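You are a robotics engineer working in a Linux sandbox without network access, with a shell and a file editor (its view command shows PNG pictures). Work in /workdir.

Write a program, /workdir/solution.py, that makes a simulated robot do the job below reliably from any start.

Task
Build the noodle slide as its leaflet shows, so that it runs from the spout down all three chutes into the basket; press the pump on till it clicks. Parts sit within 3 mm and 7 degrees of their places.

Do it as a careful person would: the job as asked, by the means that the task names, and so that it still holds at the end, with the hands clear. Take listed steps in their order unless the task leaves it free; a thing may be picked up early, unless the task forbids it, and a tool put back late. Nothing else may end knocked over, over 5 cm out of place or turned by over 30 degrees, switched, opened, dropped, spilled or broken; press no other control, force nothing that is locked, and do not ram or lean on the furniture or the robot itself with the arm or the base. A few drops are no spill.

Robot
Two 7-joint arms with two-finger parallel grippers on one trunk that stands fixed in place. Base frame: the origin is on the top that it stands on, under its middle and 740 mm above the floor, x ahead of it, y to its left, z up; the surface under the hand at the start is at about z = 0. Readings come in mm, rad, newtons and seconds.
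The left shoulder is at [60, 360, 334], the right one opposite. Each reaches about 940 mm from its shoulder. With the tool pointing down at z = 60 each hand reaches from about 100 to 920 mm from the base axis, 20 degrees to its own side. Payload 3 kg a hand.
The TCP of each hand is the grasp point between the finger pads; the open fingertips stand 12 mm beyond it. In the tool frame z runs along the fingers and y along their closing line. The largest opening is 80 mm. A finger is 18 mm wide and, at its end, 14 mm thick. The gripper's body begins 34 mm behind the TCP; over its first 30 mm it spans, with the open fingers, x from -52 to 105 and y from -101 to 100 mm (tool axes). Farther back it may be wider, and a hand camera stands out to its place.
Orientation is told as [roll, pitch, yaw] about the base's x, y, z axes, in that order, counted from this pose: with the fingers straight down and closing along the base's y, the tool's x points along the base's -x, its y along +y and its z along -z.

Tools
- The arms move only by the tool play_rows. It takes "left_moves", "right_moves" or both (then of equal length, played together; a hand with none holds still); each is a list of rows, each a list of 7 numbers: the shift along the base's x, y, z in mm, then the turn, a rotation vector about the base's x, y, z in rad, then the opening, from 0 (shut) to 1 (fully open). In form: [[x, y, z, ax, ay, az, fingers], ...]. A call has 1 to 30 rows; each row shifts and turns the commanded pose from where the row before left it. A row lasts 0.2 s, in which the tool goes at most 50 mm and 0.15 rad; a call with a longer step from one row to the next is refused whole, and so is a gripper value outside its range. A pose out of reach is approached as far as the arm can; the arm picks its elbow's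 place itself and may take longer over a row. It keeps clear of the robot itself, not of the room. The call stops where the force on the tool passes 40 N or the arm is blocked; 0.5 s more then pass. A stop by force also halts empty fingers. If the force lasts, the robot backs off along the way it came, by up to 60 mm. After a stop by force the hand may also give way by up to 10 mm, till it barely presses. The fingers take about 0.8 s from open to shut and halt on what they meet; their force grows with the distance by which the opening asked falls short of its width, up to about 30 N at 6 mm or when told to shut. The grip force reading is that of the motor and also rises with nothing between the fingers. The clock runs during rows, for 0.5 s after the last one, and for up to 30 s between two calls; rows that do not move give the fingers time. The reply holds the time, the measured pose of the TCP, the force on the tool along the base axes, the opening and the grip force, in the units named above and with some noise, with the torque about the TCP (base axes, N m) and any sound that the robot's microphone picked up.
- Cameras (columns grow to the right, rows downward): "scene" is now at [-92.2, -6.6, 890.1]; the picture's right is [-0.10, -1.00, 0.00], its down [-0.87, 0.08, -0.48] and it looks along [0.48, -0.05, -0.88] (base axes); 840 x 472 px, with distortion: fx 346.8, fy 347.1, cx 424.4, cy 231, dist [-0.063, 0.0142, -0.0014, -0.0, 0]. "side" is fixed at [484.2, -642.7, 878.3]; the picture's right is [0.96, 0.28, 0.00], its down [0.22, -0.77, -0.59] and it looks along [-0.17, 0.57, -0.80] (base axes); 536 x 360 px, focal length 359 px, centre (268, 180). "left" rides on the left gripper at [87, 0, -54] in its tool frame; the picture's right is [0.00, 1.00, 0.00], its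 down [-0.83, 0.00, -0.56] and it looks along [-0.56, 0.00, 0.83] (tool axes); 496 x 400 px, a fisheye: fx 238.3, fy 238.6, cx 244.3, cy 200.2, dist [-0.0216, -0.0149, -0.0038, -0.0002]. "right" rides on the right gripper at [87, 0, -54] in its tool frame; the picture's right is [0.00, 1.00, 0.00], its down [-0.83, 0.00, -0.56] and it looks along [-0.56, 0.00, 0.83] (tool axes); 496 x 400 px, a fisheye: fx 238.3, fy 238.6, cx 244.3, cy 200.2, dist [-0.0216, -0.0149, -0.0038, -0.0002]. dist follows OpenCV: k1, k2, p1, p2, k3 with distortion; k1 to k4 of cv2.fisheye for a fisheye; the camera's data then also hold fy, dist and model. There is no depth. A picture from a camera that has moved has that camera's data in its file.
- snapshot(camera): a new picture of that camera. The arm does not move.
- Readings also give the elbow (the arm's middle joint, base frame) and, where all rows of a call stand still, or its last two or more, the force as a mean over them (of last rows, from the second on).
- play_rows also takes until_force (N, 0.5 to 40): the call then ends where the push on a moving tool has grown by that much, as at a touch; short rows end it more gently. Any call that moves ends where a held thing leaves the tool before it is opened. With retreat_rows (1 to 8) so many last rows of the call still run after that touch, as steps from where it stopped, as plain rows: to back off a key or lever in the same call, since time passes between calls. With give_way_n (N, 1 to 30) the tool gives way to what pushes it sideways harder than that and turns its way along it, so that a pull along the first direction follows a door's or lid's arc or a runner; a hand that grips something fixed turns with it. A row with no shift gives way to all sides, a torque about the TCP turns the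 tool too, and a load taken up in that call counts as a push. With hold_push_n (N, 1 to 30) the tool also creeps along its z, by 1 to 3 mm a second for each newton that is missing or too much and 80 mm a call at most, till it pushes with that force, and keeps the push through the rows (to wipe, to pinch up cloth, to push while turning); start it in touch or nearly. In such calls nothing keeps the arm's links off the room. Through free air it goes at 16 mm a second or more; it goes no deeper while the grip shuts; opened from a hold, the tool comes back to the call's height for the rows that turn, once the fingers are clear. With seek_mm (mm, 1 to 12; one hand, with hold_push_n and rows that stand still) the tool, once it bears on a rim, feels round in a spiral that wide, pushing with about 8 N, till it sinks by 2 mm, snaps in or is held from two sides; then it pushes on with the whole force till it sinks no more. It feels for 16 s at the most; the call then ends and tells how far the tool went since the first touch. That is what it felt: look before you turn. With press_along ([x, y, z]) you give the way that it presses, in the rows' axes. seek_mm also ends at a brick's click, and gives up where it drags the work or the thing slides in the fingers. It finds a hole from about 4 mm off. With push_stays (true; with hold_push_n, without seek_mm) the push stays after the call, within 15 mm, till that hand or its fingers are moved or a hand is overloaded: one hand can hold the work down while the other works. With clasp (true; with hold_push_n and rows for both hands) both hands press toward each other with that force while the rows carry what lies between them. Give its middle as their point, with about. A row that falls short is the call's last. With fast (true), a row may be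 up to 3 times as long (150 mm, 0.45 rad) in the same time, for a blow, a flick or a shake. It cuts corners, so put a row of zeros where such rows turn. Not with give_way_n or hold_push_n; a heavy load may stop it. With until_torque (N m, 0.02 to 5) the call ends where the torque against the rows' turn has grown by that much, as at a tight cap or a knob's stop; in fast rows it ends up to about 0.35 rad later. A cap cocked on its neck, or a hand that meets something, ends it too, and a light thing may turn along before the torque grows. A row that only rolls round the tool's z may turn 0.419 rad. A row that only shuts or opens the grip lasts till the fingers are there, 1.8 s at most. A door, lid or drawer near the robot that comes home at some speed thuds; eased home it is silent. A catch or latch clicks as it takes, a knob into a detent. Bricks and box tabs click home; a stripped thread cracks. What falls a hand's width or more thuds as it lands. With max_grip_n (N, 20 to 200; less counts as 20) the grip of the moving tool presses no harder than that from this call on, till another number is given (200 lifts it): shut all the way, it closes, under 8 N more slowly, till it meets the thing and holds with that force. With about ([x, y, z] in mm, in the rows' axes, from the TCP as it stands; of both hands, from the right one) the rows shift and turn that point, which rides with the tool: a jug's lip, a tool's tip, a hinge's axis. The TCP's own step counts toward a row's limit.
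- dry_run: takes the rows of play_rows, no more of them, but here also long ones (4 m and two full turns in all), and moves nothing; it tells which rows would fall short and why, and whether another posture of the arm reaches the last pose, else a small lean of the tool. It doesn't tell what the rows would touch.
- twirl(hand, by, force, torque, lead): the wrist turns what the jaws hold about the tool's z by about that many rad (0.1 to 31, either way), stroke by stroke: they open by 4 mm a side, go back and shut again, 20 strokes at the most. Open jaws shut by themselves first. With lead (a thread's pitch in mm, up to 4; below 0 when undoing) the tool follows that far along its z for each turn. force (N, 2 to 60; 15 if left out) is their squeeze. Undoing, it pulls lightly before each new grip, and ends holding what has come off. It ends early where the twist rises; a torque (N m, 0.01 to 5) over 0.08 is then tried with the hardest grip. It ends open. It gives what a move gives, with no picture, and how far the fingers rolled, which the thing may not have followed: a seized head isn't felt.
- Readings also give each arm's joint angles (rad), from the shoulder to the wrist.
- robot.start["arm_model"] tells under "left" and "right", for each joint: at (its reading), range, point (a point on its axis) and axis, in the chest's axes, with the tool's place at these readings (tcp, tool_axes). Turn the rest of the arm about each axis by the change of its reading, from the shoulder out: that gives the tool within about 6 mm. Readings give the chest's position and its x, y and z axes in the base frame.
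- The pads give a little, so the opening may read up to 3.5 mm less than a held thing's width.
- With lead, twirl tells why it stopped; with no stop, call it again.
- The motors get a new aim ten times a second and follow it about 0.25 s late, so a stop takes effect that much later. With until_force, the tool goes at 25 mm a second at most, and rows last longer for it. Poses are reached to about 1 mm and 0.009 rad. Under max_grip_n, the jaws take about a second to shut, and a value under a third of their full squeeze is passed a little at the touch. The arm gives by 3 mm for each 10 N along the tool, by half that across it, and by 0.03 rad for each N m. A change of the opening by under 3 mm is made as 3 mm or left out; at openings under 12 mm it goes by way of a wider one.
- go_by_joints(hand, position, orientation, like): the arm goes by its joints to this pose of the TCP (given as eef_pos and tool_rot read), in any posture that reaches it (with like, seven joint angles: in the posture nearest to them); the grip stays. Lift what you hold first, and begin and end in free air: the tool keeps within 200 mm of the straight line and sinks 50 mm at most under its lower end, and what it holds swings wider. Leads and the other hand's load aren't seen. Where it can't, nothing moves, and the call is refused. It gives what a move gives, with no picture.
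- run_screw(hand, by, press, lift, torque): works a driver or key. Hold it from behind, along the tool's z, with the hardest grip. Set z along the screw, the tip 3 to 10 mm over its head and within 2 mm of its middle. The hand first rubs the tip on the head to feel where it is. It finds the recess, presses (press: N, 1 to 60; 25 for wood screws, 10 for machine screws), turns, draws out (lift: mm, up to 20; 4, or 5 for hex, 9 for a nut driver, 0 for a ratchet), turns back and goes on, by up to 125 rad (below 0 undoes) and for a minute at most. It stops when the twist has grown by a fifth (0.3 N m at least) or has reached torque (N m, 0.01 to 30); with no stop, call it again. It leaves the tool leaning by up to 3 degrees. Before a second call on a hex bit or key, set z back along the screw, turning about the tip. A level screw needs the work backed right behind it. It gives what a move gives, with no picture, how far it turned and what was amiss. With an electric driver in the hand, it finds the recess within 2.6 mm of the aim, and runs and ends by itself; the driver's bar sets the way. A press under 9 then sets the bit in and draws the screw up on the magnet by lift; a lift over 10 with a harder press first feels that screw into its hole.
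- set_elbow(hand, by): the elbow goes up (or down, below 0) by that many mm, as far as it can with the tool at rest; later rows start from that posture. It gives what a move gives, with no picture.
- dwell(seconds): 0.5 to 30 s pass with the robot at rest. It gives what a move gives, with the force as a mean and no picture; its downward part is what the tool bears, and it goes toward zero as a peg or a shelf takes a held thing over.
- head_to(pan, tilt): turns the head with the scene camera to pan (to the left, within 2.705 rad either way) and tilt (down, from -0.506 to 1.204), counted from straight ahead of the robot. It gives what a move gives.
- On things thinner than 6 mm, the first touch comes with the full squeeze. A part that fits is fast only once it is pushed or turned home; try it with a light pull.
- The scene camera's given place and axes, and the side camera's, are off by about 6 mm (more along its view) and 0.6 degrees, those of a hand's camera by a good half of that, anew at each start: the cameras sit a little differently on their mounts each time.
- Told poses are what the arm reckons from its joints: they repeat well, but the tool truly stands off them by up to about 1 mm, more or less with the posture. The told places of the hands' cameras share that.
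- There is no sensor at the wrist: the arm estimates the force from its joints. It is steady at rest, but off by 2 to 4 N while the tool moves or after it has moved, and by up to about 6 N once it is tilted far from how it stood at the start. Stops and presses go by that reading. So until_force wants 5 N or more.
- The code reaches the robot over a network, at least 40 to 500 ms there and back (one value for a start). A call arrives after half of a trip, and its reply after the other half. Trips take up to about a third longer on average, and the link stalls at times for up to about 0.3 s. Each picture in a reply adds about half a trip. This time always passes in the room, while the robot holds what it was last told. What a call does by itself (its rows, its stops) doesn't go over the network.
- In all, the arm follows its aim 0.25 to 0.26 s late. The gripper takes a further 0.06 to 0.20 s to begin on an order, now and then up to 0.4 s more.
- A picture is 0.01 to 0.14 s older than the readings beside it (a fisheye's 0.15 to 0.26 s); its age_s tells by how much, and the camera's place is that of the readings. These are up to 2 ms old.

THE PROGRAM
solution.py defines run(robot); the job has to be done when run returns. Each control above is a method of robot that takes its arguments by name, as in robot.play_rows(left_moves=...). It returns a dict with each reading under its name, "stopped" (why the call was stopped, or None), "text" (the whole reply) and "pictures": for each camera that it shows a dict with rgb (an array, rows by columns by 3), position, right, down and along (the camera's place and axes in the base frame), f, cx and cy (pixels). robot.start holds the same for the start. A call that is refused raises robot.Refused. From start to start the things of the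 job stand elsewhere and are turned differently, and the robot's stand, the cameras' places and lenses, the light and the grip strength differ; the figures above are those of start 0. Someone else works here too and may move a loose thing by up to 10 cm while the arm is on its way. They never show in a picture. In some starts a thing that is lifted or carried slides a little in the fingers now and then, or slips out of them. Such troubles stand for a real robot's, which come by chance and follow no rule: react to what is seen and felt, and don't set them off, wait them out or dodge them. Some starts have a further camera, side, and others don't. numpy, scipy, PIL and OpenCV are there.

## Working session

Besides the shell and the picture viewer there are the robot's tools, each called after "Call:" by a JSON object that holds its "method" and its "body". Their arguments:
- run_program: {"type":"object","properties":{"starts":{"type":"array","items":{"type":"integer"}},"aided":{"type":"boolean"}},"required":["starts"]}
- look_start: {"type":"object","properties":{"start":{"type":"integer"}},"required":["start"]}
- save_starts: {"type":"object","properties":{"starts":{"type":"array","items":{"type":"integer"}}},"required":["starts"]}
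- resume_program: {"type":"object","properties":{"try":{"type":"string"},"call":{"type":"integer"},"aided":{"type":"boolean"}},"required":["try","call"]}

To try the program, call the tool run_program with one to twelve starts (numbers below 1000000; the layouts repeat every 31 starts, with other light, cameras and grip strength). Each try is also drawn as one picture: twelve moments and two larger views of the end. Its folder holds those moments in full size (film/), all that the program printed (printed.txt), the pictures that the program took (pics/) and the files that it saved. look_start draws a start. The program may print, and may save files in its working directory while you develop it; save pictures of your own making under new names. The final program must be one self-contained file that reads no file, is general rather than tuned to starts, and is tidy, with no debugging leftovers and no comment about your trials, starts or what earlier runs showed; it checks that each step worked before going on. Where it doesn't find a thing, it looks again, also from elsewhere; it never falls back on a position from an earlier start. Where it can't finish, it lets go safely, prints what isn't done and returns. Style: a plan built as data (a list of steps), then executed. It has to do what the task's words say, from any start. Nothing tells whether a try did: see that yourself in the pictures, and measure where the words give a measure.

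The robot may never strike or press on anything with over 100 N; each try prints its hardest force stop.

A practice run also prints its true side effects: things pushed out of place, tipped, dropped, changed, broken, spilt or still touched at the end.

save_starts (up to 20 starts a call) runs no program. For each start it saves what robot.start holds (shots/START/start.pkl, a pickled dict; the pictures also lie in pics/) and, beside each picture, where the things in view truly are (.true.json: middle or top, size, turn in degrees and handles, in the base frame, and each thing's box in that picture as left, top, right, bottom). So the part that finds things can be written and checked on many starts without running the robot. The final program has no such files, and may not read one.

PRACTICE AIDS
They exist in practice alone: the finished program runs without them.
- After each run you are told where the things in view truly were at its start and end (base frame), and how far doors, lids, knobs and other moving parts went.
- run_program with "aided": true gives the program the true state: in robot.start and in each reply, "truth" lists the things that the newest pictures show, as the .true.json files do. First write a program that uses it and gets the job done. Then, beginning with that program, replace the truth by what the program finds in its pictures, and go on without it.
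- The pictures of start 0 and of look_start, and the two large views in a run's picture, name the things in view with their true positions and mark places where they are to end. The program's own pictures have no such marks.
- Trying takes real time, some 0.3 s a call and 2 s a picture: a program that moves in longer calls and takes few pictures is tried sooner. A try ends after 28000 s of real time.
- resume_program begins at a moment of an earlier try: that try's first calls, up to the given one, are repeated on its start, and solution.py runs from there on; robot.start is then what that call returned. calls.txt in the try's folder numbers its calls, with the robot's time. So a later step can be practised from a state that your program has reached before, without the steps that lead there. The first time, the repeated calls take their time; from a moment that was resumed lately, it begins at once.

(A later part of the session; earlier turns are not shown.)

```bash
cd /workdir && cat src/e_fit.py src/f_find.py src/g_rig.py
```

```text
# ---------------------------------------------------------------------------
# Fitting a shape's edges to pictures
# ---------------------------------------------------------------------------

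CONVINCING = 0.16     # the least likeness at which a thing counts as seen
DEBUG = False  #DEV


@dataclass(eq=False)
class Thing:
    kind: "Kind"
    pose: np.ndarray
    views: list = field(default_factory=list)       # pictures that show it where it now is

    @property
    def middle(self):
        return apply(self.pose, self.kind.mesh.middle)

    @property
    def skin(self):
        return apply(self.pose, self.kind.mesh.skin)


def hidden_by(things, eye, points):
    """Which points lie behind one of the things."""
    distance = np.linalg.norm(points - eye, axis=1)
    rays = (points - eye) / distance[:, None]
    hidden = np.zeros(len(points), bool)
    for thing in things:
        offset, radius = thing.middle - eye, thing.kind.mesh.radius
        along = rays @ offset
        near = (offset @ offset - along ** 2 < radius ** 2) & (along - radius < distance) & ~hidden
        if near.any():
            depth = thing.kind.mesh.depth(apply(inv(thing.pose), eye), rays[near] @ thing.pose[:3, :3])
            hidden[near] = depth < distance[near] - 2.0
    return hidden


@dataclass
class Edges:
    """A thing's visible edge samples in one view, and where the picture has edges near them."""
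    points: np.ndarray
    across: np.ndarray      # px that a sample moves across its edge for a shift of 1 mm
    length: np.ndarray      # px of edge that it stands for
    offset: np.ndarray      # px to the edge in the picture
    merit: np.ndarray


def match_edges(view, thing, others, reach):
    """Looks up to reach px to both sides of each visible edge sample."""
    mesh, pose, eye = thing.kind.mesh, thing.pose, view.eye
    own_eye = apply(inv(pose), eye)
    facing = np.einsum("nkj,nj->nk", mesh.edge_faces, mesh.edge_points - own_eye) < 0
    outline = facing[:, 0] != facing[:, 1]
    index = np.flatnonzero(outline | (facing[:, 0] & mesh.edge_sharp))
    points = apply(pose, mesh.edge_points[index])
    index = index[view.shows(points, view.pixels(points))]
    stride = len(index) // 600 + 1
    index = index[::stride]
    distance = np.linalg.norm(mesh.edge_points[index] - own_eye, axis=1)
    rays = (mesh.edge_points[index] - own_eye) / distance[:, None]
    across = np.cross(rays, mesh.edge_spans[index])
    length = np.linalg.norm(across, axis=1) * stride * view.focal[0] / distance
    across = unit(across) * np.sign(np.sum(across * mesh.edge_faces[index].sum(axis=1), axis=1))[:, None]
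    points = apply(pose, mesh.edge_points[index])
    keep = (mesh.depth(own_eye, unit(rays + across * 1e-4)) > distance - 1.5) & ~hidden_by(others, eye, points)
    if keep.sum() < 8:
        return None
    index, points, distance, length = index[keep], points[keep], distance[keep], length[keep]
    across = across[keep] @ pose[:3, :3].T
    middle = view.pixels(points)
    stroke = view.pixels(points + across * (distance / view.focal[0])[:, None]) - middle
    steps = np.arange(-round(2 * reach) - 5, round(2 * reach) + 6) / 2
    line = middle[:, None] + stroke[:, None] * steps[:, None]
    rgb, match = sample(view.rgb, line), np.zeros(line.shape[:2])
    for colour in np.unique(mesh.edge_colours[index]):
        own = mesh.edge_colours[index] == colour
        match[own] = sample(view.colours[COLOURS[colour]], line[own])
    slope = np.linalg.norm(rgb[:, 5:-3] - rgb[:, 3:-5], axis=2)
    contrast = slope / (rgb[:, 4:-4].mean(axis=2) + 40)
    drop = (match[:, :-8] + match[:, 2:-6] - match[:, 6:-2] - match[:, 8:]) / 2
    merit = contrast / (contrast + 0.15) * (0.6 + 0.6 * drop * outline[index, None])
    peak = (slope[:, 1:-1] >= slope[:, :-2]) & (slope[:, 1:-1] > slope[:, 2:])
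    merit = merit[:, 1:-1] * peak
    steps = steps[5:-5]
    best = np.argmax(merit * (1 - 0.5 * (steps / reach) ** 2), axis=1)
    row = np.arange(len(best))
    before, at, after = (slope[row, best + k] for k in range(3))
    offset = steps[best] + np.clip(0.25 * (after - before) / (2 * at - before - after + 1e-6), -0.3, 0.3)
    return Edges(points, across * (view.focal[0] / distance)[:, None], length, offset, merit[row, best])


def stiffness(pose, about, sigmas):
    """Weights that tie a pose to a guess: three sigmas in mm, three in degrees, along the axes of about."""
    lever = np.cross(np.eye(3), place_of(about) - place_of(pose))
    rows = np.block([[np.eye(3), -lever], [np.zeros((3, 3)), np.eye(3)]])
    rows = np.kron(np.eye(2), about[:3, :3].T) @ rows
    rows /= (np.array(sigmas) * np.repeat([1, np.pi / 180], 3))[:, None]
    return rows.T @ rows


def fit(things, views, others=(), reaches=(4, 3, 2, 2), ties=None, mounts=()):
    """Moves the things (and the camera mounts that are given) till their edges meet those in the views.

    ties maps a thing to a pose that is guessed for it and the stiffness of that guess."""
    size = 6 * (len(things) + len(mounts))
    for reach in reaches:
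        rows, offsets, weights = [np.zeros((0, size))], [np.zeros(0)], [np.zeros(0)]
        for (i, thing), view in itertools.product(enumerate(things), views):
            edges = match_edges(view, thing, [t for t in (*things, *others) if t is not thing], reach)
            if edges is None:
                continue
            J = np.zeros((len(edges.points), size))
            J[:, 6 * i:6 * i + 6] = np.hstack([edges.across, np.cross(edges.points - place_of(thing.pose), edges.across)])
            for k, mount in enumerate(mounts, len(things)):
                if mount is view.mount:
                    axes = view.pose[:3, :3]
                    J[:, 6 * k:6 * k + 6] = -np.hstack([edges.across @ axes, np.cross(edges.points - view.eye, edges.across) @ axes])
            rows.append(J)
            offsets.append(edges.offset)
            weights.append(edges.merit * edges.length / max(1.0, edges.length.sum() / 250))
        J, offset, weight = np.concatenate(rows), np.concatenate(offsets), np.concatenate(weights)
        tied = np.diag(np.resize([0.05] * 3 + [20.0] * 3, size))
        pull = np.zeros(size)
        guesses = [(thing.pose, *(ties or {}).get(thing, (thing.pose, np.zeros((6, 6))))) for thing in things]
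        guesses += [(mount, np.eye(4), stiffness(mount, mount, [3] * 3 + [0.4] * 3)) for mount in mounts]
        for k, (now, guess, stiff) in enumerate(guesses):
            tied[6 * k:6 * k + 6, 6 * k:6 * k + 6] += stiff
            pull[6 * k:6 * k + 6] = stiff @ step_between(now, guess)
        step = np.zeros(size)
        for tolerance in (0.7 * reach, 0.4 * reach, 0.25 * reach):
            w = weight / (1 + ((offset - J @ step) / tolerance) ** 2)
            step = np.linalg.solve(J.T @ (J * w[:, None]) + tied, J.T @ (w * offset) + pull)
        for k, thing in enumerate(things):
            thing.pose = nudged(thing.pose, step[6 * k:6 * k + 6])
        for k, mount in enumerate(mounts, len(things)):
            mount[:] = mount @ nudged(np.eye(4), step[6 * k:6 * k + 6])


def edge_support(thing, views, others=()):
    """How well the pictures bear out the thing's edges, from 0 to about 0.7."""
    found = [e for e in (match_edges(v, thing, others, 2) for v in views) if e is not None]
    if not found:
        return 0.0
    return (sum(np.sum(e.length * e.merit / (1 + (e.offset / 0.7) ** 2)) for e in found)
            / sum(e.length.sum() for e in found))


# ---------------------------------------------------------------------------
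# Finding things: colour proposes poses, edges decide
# ---------------------------------------------------------------------------

def colour_vote(views, colour, points):
    """The share of the views in which each point has the colour."""
    total, count = np.zeros(len(points)), np.full(len(points), 0.3)
    for view in views:
        pixels = view.pixels(points)
        shown = view.shows(points, pixels)
        total += sample(view.colours[colour], pixels) * shown
        count += shown
    return total / count


@functools.cache
def templates(kind):
    """The kind at rest in many ways: the cell size, and for each way a pose, cells on it and cells beside it."""
    mesh, found = kind.mesh, []
    cell = max(5.0, mesh.radius / 20)
    for roll, pitch in kind.attitudes:
        turns = 1 if kind.round_body and pitch % 180 == 0 else 16 if mesh.radius < 60 else 36
        for yaw in kind.yaws or np.arange(turns) * 360 / turns:
            pose = turn(Z, yaw) @ turn(Y, pitch) @ turn(X, roll) @ shift(-mesh.middle)
            pose = shift(0, 0, BASIN_FLOOR - apply(pose, mesh.corners)[:, 2].min()) @ pose
            skin = apply(pose, mesh.skin)
            on = np.unique(np.round(skin[skin[:, 2] < kind.band] / cell).astype(int), axis=0)
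            half = np.abs(on[:, :2]).max() + 3
            footprint = np.zeros((2 * half + 1,) * 2, bool)
            footprint[on[:, 0] + half, on[:, 1] + half] = True
            away = ndimage.distance_transform_edt(~ndimage.binary_fill_holes(footprint))
            ring = np.argwhere((away > 0.9) & (away < 2.3)) - half
            spread = np.arange(120)
            beside = np.column_stack([ring[spread * len(ring) // 120], on[spread * 7919 % len(on), 2]])
            found.append((pose, on[spread * len(on) // 120], beside))
    return cell, *(np.array(column) for column in zip(*found))


@functools.cache
def peg_mesh(kind):
    return Mesh(("any", peg(kind.top)), spacing=1.5)


def nearest_views(views, point, count):
    seen = [v for v in views if v.shows(point, v.pixels(point))]
    return sorted(seen, key=lambda v: np.linalg.norm(v.eye - point) / v.focal[0])[:count]


def likeness(thing, views, others):
    """How well edges and colours bear out the thing; 0 where it is not in view."""
    mesh, fills = thing.kind.mesh, []
    for colour, patch in mesh.patches.items():
        own = patch[::len(patch) // 60 + 1]
        points = apply(thing.pose, own)
        total = count = 0.0
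        for view in views:
            pixels, eye = view.pixels(points), apply(inv(thing.pose), view.eye)
            shown = view.shows(points, pixels) & ~hidden_by(others, view.eye, points)
            shown &= mesh.depth(eye, unit(own - eye)) > np.linalg.norm(own - eye, axis=1) - 12
            total += sample(view.colours[colour], pixels)[shown].sum()
            count += shown.sum()
        if colour == thing.kind.colour:
            main = ramp(total / (count + 1), 0.1, 0.5)
        if count > 5 and colour != "any":
            fills.append(ramp(total / count, -0.3, 0.4))
    return edge_support(thing, views, others) * main * np.mean(fills or 0)


def overlaps(thing, others):
    """Whether much of the thing would lie in one of the others."""
    points = thing.skin[::3]
    return any(np.mean(cKDTree(other.skin).query(points, distance_upper_bound=5)[0] < 5) > 0.3
               for other in others if np.linalg.norm(other.middle - thing.middle) < other.kind.mesh.radius + 30)


def upright_tie(thing, z, give):
    """Ties a thing to standing straight at a height, within so many mm."""
    guess = upright(*place_of(thing.pose)[:2], z, yaw_of(thing.pose))
    return {thing: (guess, stiffness(thing.pose, guess, [100, 100, give, 0.05, 0.05, 100]))}


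def best_fit(kind, guesses, views, others, reaches):
    """The guessed pose that fits best once it is refined, as (likeness, thing)."""
    tried = []
    for pose in guesses:
        thing = Thing(kind, pose)
        fit([thing], views, others, reaches, None if kind in PARTS else upright_tie(thing, 0, 0.05))
        tried.append((likeness(thing, views, others), thing))
    return max(tried, key=lambda entry: entry[0])


def settle_peg(thing, views, others):
    """Turns a round part about its axis to where its square peg fits the views best."""
    alone = Kind("peg", thing.kind.colour, peg_mesh(thing.kind))
    angles = np.arange(0, 90, 5)
    support = [edge_support(Thing(alone, thing.pose @ turn(Z, a)), views, [thing, *others]) for a in angles]
    smooth = ndimage.gaussian_filter1d(support, 0.8, mode="wrap")
    thing.pose = thing.pose @ turn(Z, wrap(angles[smooth.argmax()], 90))
    return smooth


def find(kind, views, known, low, high, wanted):
    """Up to so many things of a kind, other than the known ones, between two corners on the table."""
    cell, poses, on, beside = templates(kind)
    margin = np.abs(beside[..., :2]).max()
    xs, ys = (np.arange(a - margin * cell, b + (margin + 1) * cell, cell) for a, b in zip(low, high))
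    grid = np.stack(np.meshgrid(xs, ys, np.arange(on[..., 2].max() + 1) * cell, indexing="ij"), axis=-1)
    coarse = grid[1::3, 1::3, ::2]
    rough = colour_vote(views, kind.colour, coarse.reshape(-1, 3)).reshape(coarse.shape[:3])
    likely = cv2.resize(np.uint8(ndimage.maximum_filter(rough.max(axis=2), 3) > 0.2), grid.shape[1::-1]) > 0
    vote = np.zeros(grid.shape[:3], np.float32)
    vote[likely] = colour_vote(views, kind.colour, grid[likely].reshape(-1, 3)).reshape(-1, grid.shape[2])
    for thing in known:
        cells = np.round((thing.skin - grid[0, 0, 0]) / cell).astype(int)
        vote[tuple(cells[((cells >= 0) & (cells < vote.shape)).all(axis=1)].T)] = -1
    vote[ndimage.minimum_filter(vote, 3) < 0] = 0
    spots = np.argwhere(vote.max(axis=2)[margin:-margin, margin:-margin] > (0.4 if kind in PARTS else -1)) + margin
    strides = np.array(vote.strides) // vote.itemsize
    index, flat = (spots @ strides[:2])[:, None], vote.ravel()
    scores = np.array([flat[index + a].mean(axis=1) - flat[index + b].mean(axis=1)
                       for a, b in zip(on @ strides, beside @ strides)])
    places = grid[spots[:, 0], spots[:, 1], 0]
    found, steepest = [], max(tilt_of(pose) for pose in poses) + 15
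    for _ in range(wanted + 5):
        if scores.max(initial=0) < 0.12 or sum(score > 1.5 * CONVINCING for score, _ in found) == wanted:
            break
        near = np.linalg.norm(places - places[scores.max(axis=0).argmax()], axis=1) < 12 + kind.mesh.radius / 5
        local = np.where(near, scores, 0)
        guesses = [shift(places[local[k].argmax()]) @ poses[k] for k in np.argsort(-local.max(axis=1))[:14]]
        scores[:, near] = 0
        close = nearest_views(views, apply(guesses[0], kind.mesh.middle), 7)
        others = known + [thing for _, thing in found]
        _, thing = best_fit(kind, guesses, close, others, (1.4 * cell, cell, 3))
        rivals = [thing.pose] + [thing.pose @ rival for rival in kind.rivals if tilt_of(thing.pose @ rival) < steepest]
        score, thing = best_fit(kind, rivals, close, others, (cell, 4, 3, 2, 2))
        DEBUG and print('   ',kind.name,round(local.max(),2),round(score,2),thing.middle.round(),len(close))  #DEV
        if score > CONVINCING and not overlaps(thing, others):
            thing.views = close
            found.append((score, thing))
            scores[:, cKDTree(thing.skin[:, :2]).query(places[:, :2])[0] < 8] = 0
    return [thing for _, thing in sorted(found, key=lambda entry: -entry[0])[:wanted]]


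# ---------------------------------------------------------------------------
# The robot's controls
# ---------------------------------------------------------------------------

SIDE = {"left": 1, "right": -1}
OTHER = {"left": "right", "right": "left"}


class Trouble(Exception):
    """Something did not go as planned."""


class Rig:
    """The robot, in terms of poses and views."""

    def __init__(self, robot):
        self.robot, self.state = robot, dict(robot.start)
        self.arms = {hand: Arm(robot.start, hand) for hand in SIDE}
        self.mounts = {camera: np.eye(4) for camera in ("scene", *SIDE)}
        self.asked = dict.fromkeys(SIDE, MAX_OPENING)
        self.last_moved = "left"

    def call(self, control, **arguments):
        try:
            reply = getattr(self.robot, control)(**arguments)
        except self.robot.Refused as refusal:
            raise Trouble(f"{control} was refused: {refusal}") from None
        if control not in ("dry_run", "snapshot"):
            self.state.update(reply)
        return reply

    def tool(self, hand):
        pose = shift(self.state[f"{hand}_eef_pos"])
        pose[:3, :3] = Rotation.from_euler("xyz", self.state[f"{hand}_tool_rot"]).as_matrix()
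        return pose @ FINGERS_DOWN

    def posture(self, hand):
        return np.array(self.state[f"{hand}_joint angles"])

    def width(self, hand):
        return self.state[f"{hand}_grip_width"]

    def force(self, hand):
        return np.array(self.state[f"{hand}_wrist_force"])

    def rows(self, hand, poses):
        fingers = min(1.0, self.asked[hand] / MAX_OPENING)
        return [[*step_between(a, b).tolist(), fingers] for a, b in zip([self.tool(hand), *poses], poses)]

    def play(self, hand, poses, **options):
        """Goes through the poses, one to a row. Returns the last reply."""
        rows, self.last_moved = self.rows(hand, poses), hand
        for first in range(0, len(rows), 30):
            reply = self.call("play_rows", **{f"{hand}_moves": rows[first:first + 30]}, **options)
            if reply["stopped"]:
                break
        return reply

    def slide(self, hand, goal, mm=30.0, **options):
        """Goes straight to a pose, by so many mm a row. Returns why it stopped short, or None."""
        return self.play(hand, poses_between(self.tool(hand), goal, mm, mm / 300) + [goal], **options)["stopped"]

    def settle(self, hand, goal):
        """Goes to a pose close by, and corrects what it misses it by."""
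        for _ in range(4):
            self.play(hand, [goal, goal])
            distance, angle = gap_between(self.tool(hand), goal)
            if distance < 0.6 and angle < 0.4:
                break

    def can_slide(self, hand, *goals):
        poses = [self.tool(hand)]
        for goal in goals:
            poses += poses_between(poses[-1], goal, 45, 0.14)
        reply = self.call("dry_run", **{f"{hand}_moves": self.rows(hand, poses[1:31])})
        return not any("fall short" in key for key in reply)

    def fingers(self, hand, opening, **options):
        self.asked[hand] = opening
        self.play(hand, [self.tool(hand)] * 2, **options)

    def jump(self, hand, goal, posture):
        angles = Rotation.from_matrix((goal @ FINGERS_DOWN)[:3, :3]).as_euler("xyz")
        self.call("go_by_joints", hand=hand, position=place_of(goal).tolist(), orientation=angles.tolist(),
                  like=posture.tolist())

    def look(self, camera):
        picture = self.call("snapshot", camera=camera)["pictures"][camera]
        hands, balls = [], []
        for hand, arm in self.arms.items():
            boxes = hand_boxes(self.width(hand))
            hands.append((self.tool(hand), np.delete(boxes, CAMERA_BOXES, axis=0) if hand == camera else boxes))
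            seen = arm.ball_link < (4 if hand == camera else 7)
            balls.append(np.column_stack([arm.balls(self.posture(hand))[0], arm.ball_radius])[seen])
        return View(picture, self.mounts[camera], hands, np.concatenate(balls))
```

```bash
cd /workdir && cat src/h_room.py src/i_plan.py
```

```text
# ---------------------------------------------------------------------------
# Free space, and paths through it
# ---------------------------------------------------------------------------

FLOOR = 9.0             # just above the boards that the parts lie on
TIGHT, ROOMY = 1.5, 16.0
HEAD_STAND = np.concatenate([thinned(cylinder(55, z, z + 1).reshape(-1, 3), 5) for z in range(0, 900, 15)])


@dataclass(eq=False)
class Stance:
    """An arm's hand, its pose, joint angles and opening, and the points of what it holds (in the tool frame)."""
    hand: str
    tool: np.ndarray
    q: np.ndarray
    opening: float = MAX_OPENING
    load: np.ndarray = field(default_factory=lambda: np.zeros((0, 3)))


class Room:
    """What one arm has to keep clear of: the things, the table, the other arm, and all beyond the workplace."""

    def __init__(self, rig, hand, things, other, bounds, floor):
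        self.hand, self.arm, self.bounds, self.floor = hand, rig.arms[hand], bounds, floor
        self.middle = np.array([420, bounds[:, 1].mean() + 100 * SIDE[hand]])
        far_arm = rig.arms[other.hand]
        self.far_balls, self.far_radii = far_arm.balls(other.q)[0], far_arm.ball_radius
        far_hand = apply(other.tool, np.concatenate([hand_skin(round(other.opening)), other.load]))
        cloud = Cloud(np.concatenate([HEAD_STAND, far_hand, *(thing.skin for thing in things)]))
        self.tree, self.hand_gap = cloud.tree, cloud.gap
        self.near = self.arm.ball_link <= 1

    def link_gap(self, q, tools, opening):
        """The least gap of the links to anything, and of the hand to the links, over many postures."""
        balls, radii = self.arm.balls(q), self.arm.ball_radius
        moving = self.arm.ball_link > 1
        centres, sizes = balls[:, moving], radii[moving]
        gaps = [(self.tree.query(centres, distance_upper_bound=100)[0] - sizes).min(),
                (centres[..., 2] - sizes).min() - self.floor,
                (centres[..., :2] - sizes[:, None] - self.bounds[0]).min(),
                (self.bounds[1] - centres[..., :2] - sizes[:, None]).min(),
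                (np.linalg.norm(centres[:, :, None] - self.far_balls, axis=3) - sizes[:, None] - self.far_radii).min() - 10]
        for tool, own in zip(tools, balls):
            others = apply(inv(tool), np.concatenate([own[self.near], self.far_balls]))
            gaps.append((box_distances(others, hand_boxes(opening)) - np.concatenate([radii[self.near], self.far_radii])).min() - 10)
        return min(gaps)

    def is_clear(self, stance, tools, margin):
        """Whether the hand and its load keep a margin at all these poses."""
        corners = box_corners(hand_boxes(stance.opening))
        for tool in tools:
            extent, load = apply(tool, corners), apply(tool, stance.load)
            if (min(extent[:, 2].min(), load[:, 2].min(initial=np.inf)) < self.floor + margin
                    or (extent[:, :2] < self.bounds[0]).any() or (extent[:, :2] > self.bounds[1]).any()
                    or self.hand_gap(tool, stance.opening) < margin
                    or self.tree.query(load, distance_upper_bound=margin)[0].min(initial=np.inf) < margin):
                return False
        return True

    def postures(self, tool, opening, like=None):
        """Good joint angles for a tool pose, best first, as (cost, angles)."""
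        (options,), (reached,) = self.arm.postures(tool)
        found = []
        for q in options[reached]:
            cost = 12 * max(0.0, 0.27 - self.arm.slack(q)) + 0.7 * abs(q[2]) + 0.3 * abs(q[4]) + 2 * max(0.0, 1.8 - q[3])
            if self.arm.slack(q) > 0.06 and self.link_gap(q, [tool], opening) > 5:
                found.append((cost + (0 if like is None else 0.3 * np.abs(q - like).sum()), q))
        return sorted(found, key=lambda entry: entry[0])

    def ascent(self, stance, height):
        """Up to a height, if need be slanting towards the middle: the poses and the angles at the top, or None."""
        rise = max(0.0, height - stance.tool[2, 3])
        for share, straight in ((0, rise), (0.3, 0.4 * rise), (0.3, 0), (0.6, 0.4 * rise), (0.6, 0)):
            corner = raised(stance.tool, straight)
            top = shift(*(self.middle - place_of(stance.tool)[:2]) * share, rise) @ stance.tool
            first, second = evenly([stance.tool, corner]), evenly([corner, top]) if share else []
            postures = self.arm.follow(stance.q, first + second)
            if (postures is not None and self.link_gap(postures, first + second, stance.opening) > 0
                    and self.is_clear(stance, first, TIGHT) and self.is_clear(stance, second[1:], ROOMY / 2)):
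                return first + second, postures[-1]
        return None

    def path(self, start, goal, q):
        """Up, across and down to a tool pose: the poses on the way and the stance at the end, or None."""
        end = Stance(start.hand, goal, q, start.opening, start.load)
        for lift in (0, 30, 70, 120, 180, 250):
            height = min(start.tool[2, 3], goal[2, 3]) + lift
            rising = self.ascent(start, height)
            sinking = rising and self.ascent(end, height)
            if not sinking:
                continue
            up, over = rising[0][-1], sinking[0][-1]
            arc = self.arm.tools(np.linspace(rising[1], sinking[1], 8))
            arc = [nudged(pose, step_between(arc[0], up) * (1 - t) + step_between(arc[-1], over) * t)
                   for pose, t in zip(arc, np.linspace(0, 1, 8))]
            across = evenly(arc)
            near = [min(gap_between(pose, tool)[0] for tool in (start.tool, goal)) < 15 for pose in across]
            if all(self.is_clear(start, [pose], TIGHT if close else ROOMY) for pose, close in zip(across, near)):
                poses = rising[0] + across + sinking[0][-2::-1] + [goal]
                postures = self.arm.follow(start.q, poses)
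                if postures is not None and self.link_gap(postures[::2], poses[::2], start.opening) > 0:
                    return poses, Stance(start.hand, goal, postures[-1], start.opening, start.load)
        return None


def raised(pose, height):
    return shift(0, 0, height) @ pose


def backed(tool, distance):
    return tool @ shift(0, 0, -distance)


def evenly(poses, mm=35.0, rad=0.12):
    """Poses a row apart along the line through the given ones."""
    steps = [step_between(a, b) for a, b in zip(poses, poses[1:])]
    rows = np.cumsum([0] + [max(np.linalg.norm(s[:3]) / mm, np.linalg.norm(s[3:]) / rad, 1e-6) for s in steps])
    places = np.interp(np.linspace(0, rows[-1], int(rows[-1]) + 2)[1:-1], rows, np.arange(len(poses)))
    return [nudged(poses[int(t)], steps[int(t)] * (t % 1)) for t in places] + [poses[-1]]


# ---------------------------------------------------------------------------
# Choosing grasps, hand-overs and ways
# ---------------------------------------------------------------------------

STAND_OFF = 70.0        # the hand looks at a part from this far before it takes it
LIFT = 55.0
HOVER = PEG_LENGTH + 24.0
MOST_LEAN = 47.0        # a part is set down with the hand leaning by up to this many degrees
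LEEWAY = 14.0           # the fingers open by this much more than a part's width


@dataclass(eq=False)
class Grasp:
    tool: np.ndarray        # in the part's frame
    width: float
    cost: float

    @property
    def lean(self):
        return tilt_of(self.tool @ FINGERS_DOWN)


def grasps_of(kind, pose):
    """All grasps of a part, with some closing level however it lies."""
    level = np.degrees(np.arctan2(pose[2, 1], pose[2, 0])) if tilt_of(pose) > 8 else 0.0
    found = []
    for grip in kind.grips:
        bearings = level + np.arange(0, 360, 15) if grip.all_round else [0]
        pitches = {wrap(sign * pitch) for pitch in grip.pitches for sign in (1, -1)}
        flips = (0,) if grip.all_round and not grip.pose[:2, 3].any() else (0, 180)
        for pitch, flip in itertools.product(pitches, flips):
            tool = grip.pose @ turn(Y, pitch) @ turn(Z, flip) @ FINGERS_DOWN @ shift(0, 0, -PAD_MIDDLE)
            found += [Grasp(turn(Z, bearing) @ tool, grip.width, grip.cost) for bearing in bearings]
    return found


def load_of(kind, grasp):
    return apply(inv(grasp.tool), thinned(kind.mesh.skin, 5))


@functools.cache
def cloud_of(kind):
    return Cloud(kind.mesh.skin)


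def fits_round(kind, grasp):
    """Whether the fingers can come down on the part and shut without meeting it elsewhere."""
    gap = cloud_of(kind).gap
    return (gap(grasp.tool, grasp.width + 4) > 0.3
            and all(gap(backed(grasp.tool, d), grasp.width + LEEWAY) > 2 for d in (0, 15, 30)))


@dataclass
class Pick:
    hand: str
    grasp: Grasp
    q: np.ndarray           # at the stand-off


@dataclass
class HandOver:
    meeting: np.ndarray     # the part's pose
    giver_q: np.ndarray
    taker: Pick


@dataclass
class Delivery:
    seat: np.ndarray
    q: np.ndarray


class Planner:
    """Finds how a part can get from where it is to one of its seats."""

    def __init__(self, shop, part, seats):
        self.shop, self.part, self.kind, self.seats = shop, part, part.kind, seats
        self.rooms = {hand: shop.room(hand, without=part, other=shop.resting(OTHER[hand])) for hand in SIDE}
        self.seatings = functools.cache(self._seatings)
        self.final_grasps = [g for g in grasps_of(self.kind, np.eye(4)) if g.lean < MOST_LEAN]

    def picks(self, hand):
        """Ways to take the part where it lies, roughly the best first, as (cost, pick, stance once lifted)."""
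        room, pose, options = self.rooms[hand], self.part.pose, []
        ground = np.clip(self.part.skin[:, 2].min(), 0, FLOOR) + 2
        for grasp in grasps_of(self.kind, pose):
            tool = pose @ grasp.tool
            tilt, slant = tilt_of(tool @ FINGERS_DOWN), np.degrees(np.arcsin(min(1.0, abs(tool[2, 1]))))
            if tilt > 62:
                continue
            heights = apply(tool, box_corners(hand_boxes(grasp.width + LEEWAY)))[:, 2]
            short = max(0.0, ground - heights.min(), FLOOR + 2 - heights[:8 * len(PALM_BOXES)].min()) / -tool[2, 2]
            if short < 5:
                cost = grasp.cost + tilt / 15 + slant / 20 + short / 3 + (grasp.lean / 15 if grasp.lean < MOST_LEAN else 0)
                options.append((cost, Grasp(backed(grasp.tool, short), grasp.width, grasp.cost)))
        for cost, grasp in sorted(options, key=lambda entry: entry[0]):
            tool, opening = pose @ grasp.tool, grasp.width + LEEWAY
            if any(gap < 4 and angle < 12 for gap, angle in (gap_between(tool, bad) for bad in self.shop.failed[hand])):
                continue
            gap = room.hand_gap(tool, opening)
            way = [backed(tool, d) for d in (15, 30, 50, STAND_OFF)] + [raised(tool, z) for z in (20, 40, LIFT)]
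            if gap < 2 or not fits_round(self.kind, grasp) or any(room.hand_gap(t, opening) < 2 for t in way):
                continue
            for strain, q in room.postures(tool, opening)[:1]:
                before, after = room.arm.follow(q, way[1:4]), room.arm.follow(q, way[5:])
                if before is not None and after is not None:
                    lifted = Stance(hand, way[-1], after[-1], grasp.width, load_of(self.kind, grasp))
                    yield cost + strain + max(0.0, 12 - gap) / 3, Pick(hand, grasp, before[-1]), lifted

    def _seatings(self, hand, grasp):
        """The seats at which this hand can set the part down and let go, as (cost, seat, angles at the hover)."""
        room, found = self.rooms[hand], []
        for seat in self.seats if grasp.lean < MOST_LEAN + 8 else ():
            tool, opening = seat @ grasp.tool, grasp.width + LEEWAY
            gap = min(room.hand_gap(raised(tool, z), opening) for z in (0, 20, 45, STAND_OFF))
            gap = min(gap, apply(tool, box_corners(PALM_BOXES))[:, 2].min() - FLOOR)
            for strain, q in room.postures(raised(tool, HOVER), opening)[:1] if gap > 3 else ():
                if all(room.arm.follow(q, [raised(tool, z)]) is not None for z in (-5, STAND_OFF + 15)):
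                    found.append((strain + max(0.0, 14 - gap) / 3, seat, q))
        return found

    def delivery(self, stance, grasp):
        """How the holding hand gets the part to a seat, as (cost, delivery), or None."""
        options = [(cost + 0.25 * np.abs(q - stance.q).max(), seat, q) for cost, seat, q in self.seatings(stance.hand, grasp)]
        for cost, seat, q in sorted(options, key=lambda entry: entry[0]):
            way = self.rooms[stance.hand].path(stance, raised(seat @ grasp.tool, HOVER), q)
            if way and self.rooms[stance.hand].arm.follow(way[1].q, [seat @ grasp.tool]) is not None:
                return cost, Delivery(seat, q)
        return None

    def takers(self, giver, grasp, last):
        """Grasps by which the other hand can take the part from this one, best first."""
        holding = Cloud(apply(grasp.tool, hand_skin(round(grasp.width))))
        leaving = Cloud(np.concatenate([apply(backed(grasp.tool, d), hand_skin(round(grasp.width + LEEWAY))) for d in (0, 25)]))
        options = []
        for other in self.final_grasps if last else grasps_of(self.kind, np.eye(4)):
            apart = np.degrees(np.arccos(np.clip(other.tool[:3, 2] @ grasp.tool[:3, 2], -1, 1)))
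            if apart > 65:
                options.append((other.cost + (other.lean / 8 if last else 0) + max(0, 100 - apart) / 20, other))
        found = []
        for cost, other in sorted(options, key=lambda entry: entry[0]):
            gap = leaving.gap(other.tool, other.width)
            for d in (0, 20, 45) if gap > 3 else ():
                gap = min(gap, holding.gap(backed(other.tool, d), other.width + LEEWAY))
            if gap > 3 and fits_round(self.kind, other):
                seatings = self.seatings(OTHER[giver], other) if last else [(0,)]
                if seatings:
                    found.append((cost + max(0.0, 10 - gap) / 2 + min(s[0] for s in seatings), other))
            if len(found) == 8:
                break
        return [other for _, other in sorted(found, key=lambda entry: entry[0])]

    def meetings(self, giver, grasp, other):
        """Poses of the part at which both hands can hold it, best first, with both arms' angles."""
        arms, side = self.shop.rig.arms, SIDE[giver]
        ahead, back = grasp.tool[:3, 2], other.tool[:3, 2]
        middle = np.clip(self.shop.basin.middle[1], -100, 100)
        poses = []
        for share, swing in itertools.product((0.0, 0.5, 1.0), (0, -30, 30, -60, 60)):
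            up = -(back + share * ahead) if np.linalg.norm(back + ahead) > 0.5 else np.cross(grasp.tool[:3, 1], ahead) * (1 if share else -1)
            turned = turn(Z, swing - 90 * side) @ inv(frame(ahead - back, up, [0, 0, 0])) @ shift(-place_of(grasp.tool))
            poses += [shift(x, middle + y * side, z) @ turned
                      for x, y, z in itertools.product((300, 400), (-170, 0, 170), (230, 330))]
        poses = np.array(poses)
        costs, angles = poses[:, 2, 3] / 200, []
        for hand, tool in ((giver, grasp.tool), (OTHER[giver], other.tool)):
            q, reached = arms[hand].postures(poses @ tool, (0.0, -0.8, 0.8))
            strain = np.where(reached, 12 * np.maximum(0, 0.45 - arms[hand].slack(q)) + 0.5 * np.abs(q[..., 2]), np.inf)
            costs = costs + strain.min(axis=1)
            angles.append(q[np.arange(len(q)), strain.argmin(axis=1)])
        return [(poses[k], angles[0][k], angles[1][k]) for k in np.argsort(costs) if costs[k] < 7]

    def hand_over(self, stance, grasp, more=0):
        """How the holding hand passes the part on, so that it gets to a seat with so many more hand-overs."""
        giver, taker = stance.hand, OTHER[stance.hand]
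        for other in self.takers(giver, grasp, more == 0)[:3]:
            tried = 0
            for meeting, giver_q, taker_q in self.meetings(giver, grasp, other)[:60]:
                giving, taking = meeting @ grasp.tool, meeting @ other.tool
                held = Stance(giver, giving, giver_q, grasp.width, stance.load)
                room = self.shop.room(taker, without=self.part, other=Stance(giver, giving, giver_q, grasp.width))
                if (room.link_gap(taker_q, [taking], other.width) < 10 or not self.rooms[giver].is_clear(held, [giving], FAR - 1)
                        or not self.rooms[taker].is_clear(Stance(taker, taking, taker_q), [taking], FAR - 1)):
                    continue
                coming = room.arm.follow(taker_q, [backed(taking, d) for d in (35, STAND_OFF, STAND_OFF + 40)])
                way = coming is not None and self.rooms[giver].path(stance, giving, giver_q)
                if way and self.rooms[giver].arm.follow(way[1].q, [backed(giving, d) for d in (35, STAND_OFF)]) is not None:
                    taken = Stance(taker, taking, taker_q, other.width, load_of(self.kind, other))
                    if self.hand_over(taken, other, more - 1) if more else self.delivery(taken, other):
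                        return HandOver(meeting, giver_q, Pick(taker, other, coming[1]))
                tried += 1
                if tried == 5:
                    break
        return None

    def onward(self, stance, grasp):
        """What the holding hand is to do next: a delivery or a hand-over."""
        direct = self.delivery(stance, grasp)
        return direct[1] if direct else self.hand_over(stance, grasp) or self.hand_over(stance, grasp, 1)

    def best_pick(self, hands, like=None):
        """The best way to take the part that leads on to a seat; one near the tool pose like is preferred."""
        def extra(pick):
            return 0 if like is None else gap_between(self.part.pose @ pick.grasp.tool, like)[1] / 10

        picks = sorted((entry for hand in hands for entry in itertools.islice(self.picks(hand), 60)),
                       key=lambda entry: entry[0] + extra(entry[1]))
        least, best = np.inf, None
        for cost, pick, lifted in picks:
            cost += extra(pick)
            if cost > least - 0.5:
                break
            found = self.delivery(lifted, pick.grasp)
            if found and cost + found[0] < least:
                least, best = cost + found[0], pick
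        if best:
            return best
        for more, count in ((0, 40), (1, 6)):
            for _, pick, lifted in picks[:count]:
                if self.hand_over(lifted, pick.grasp, more):
                    return pick
        return None
```

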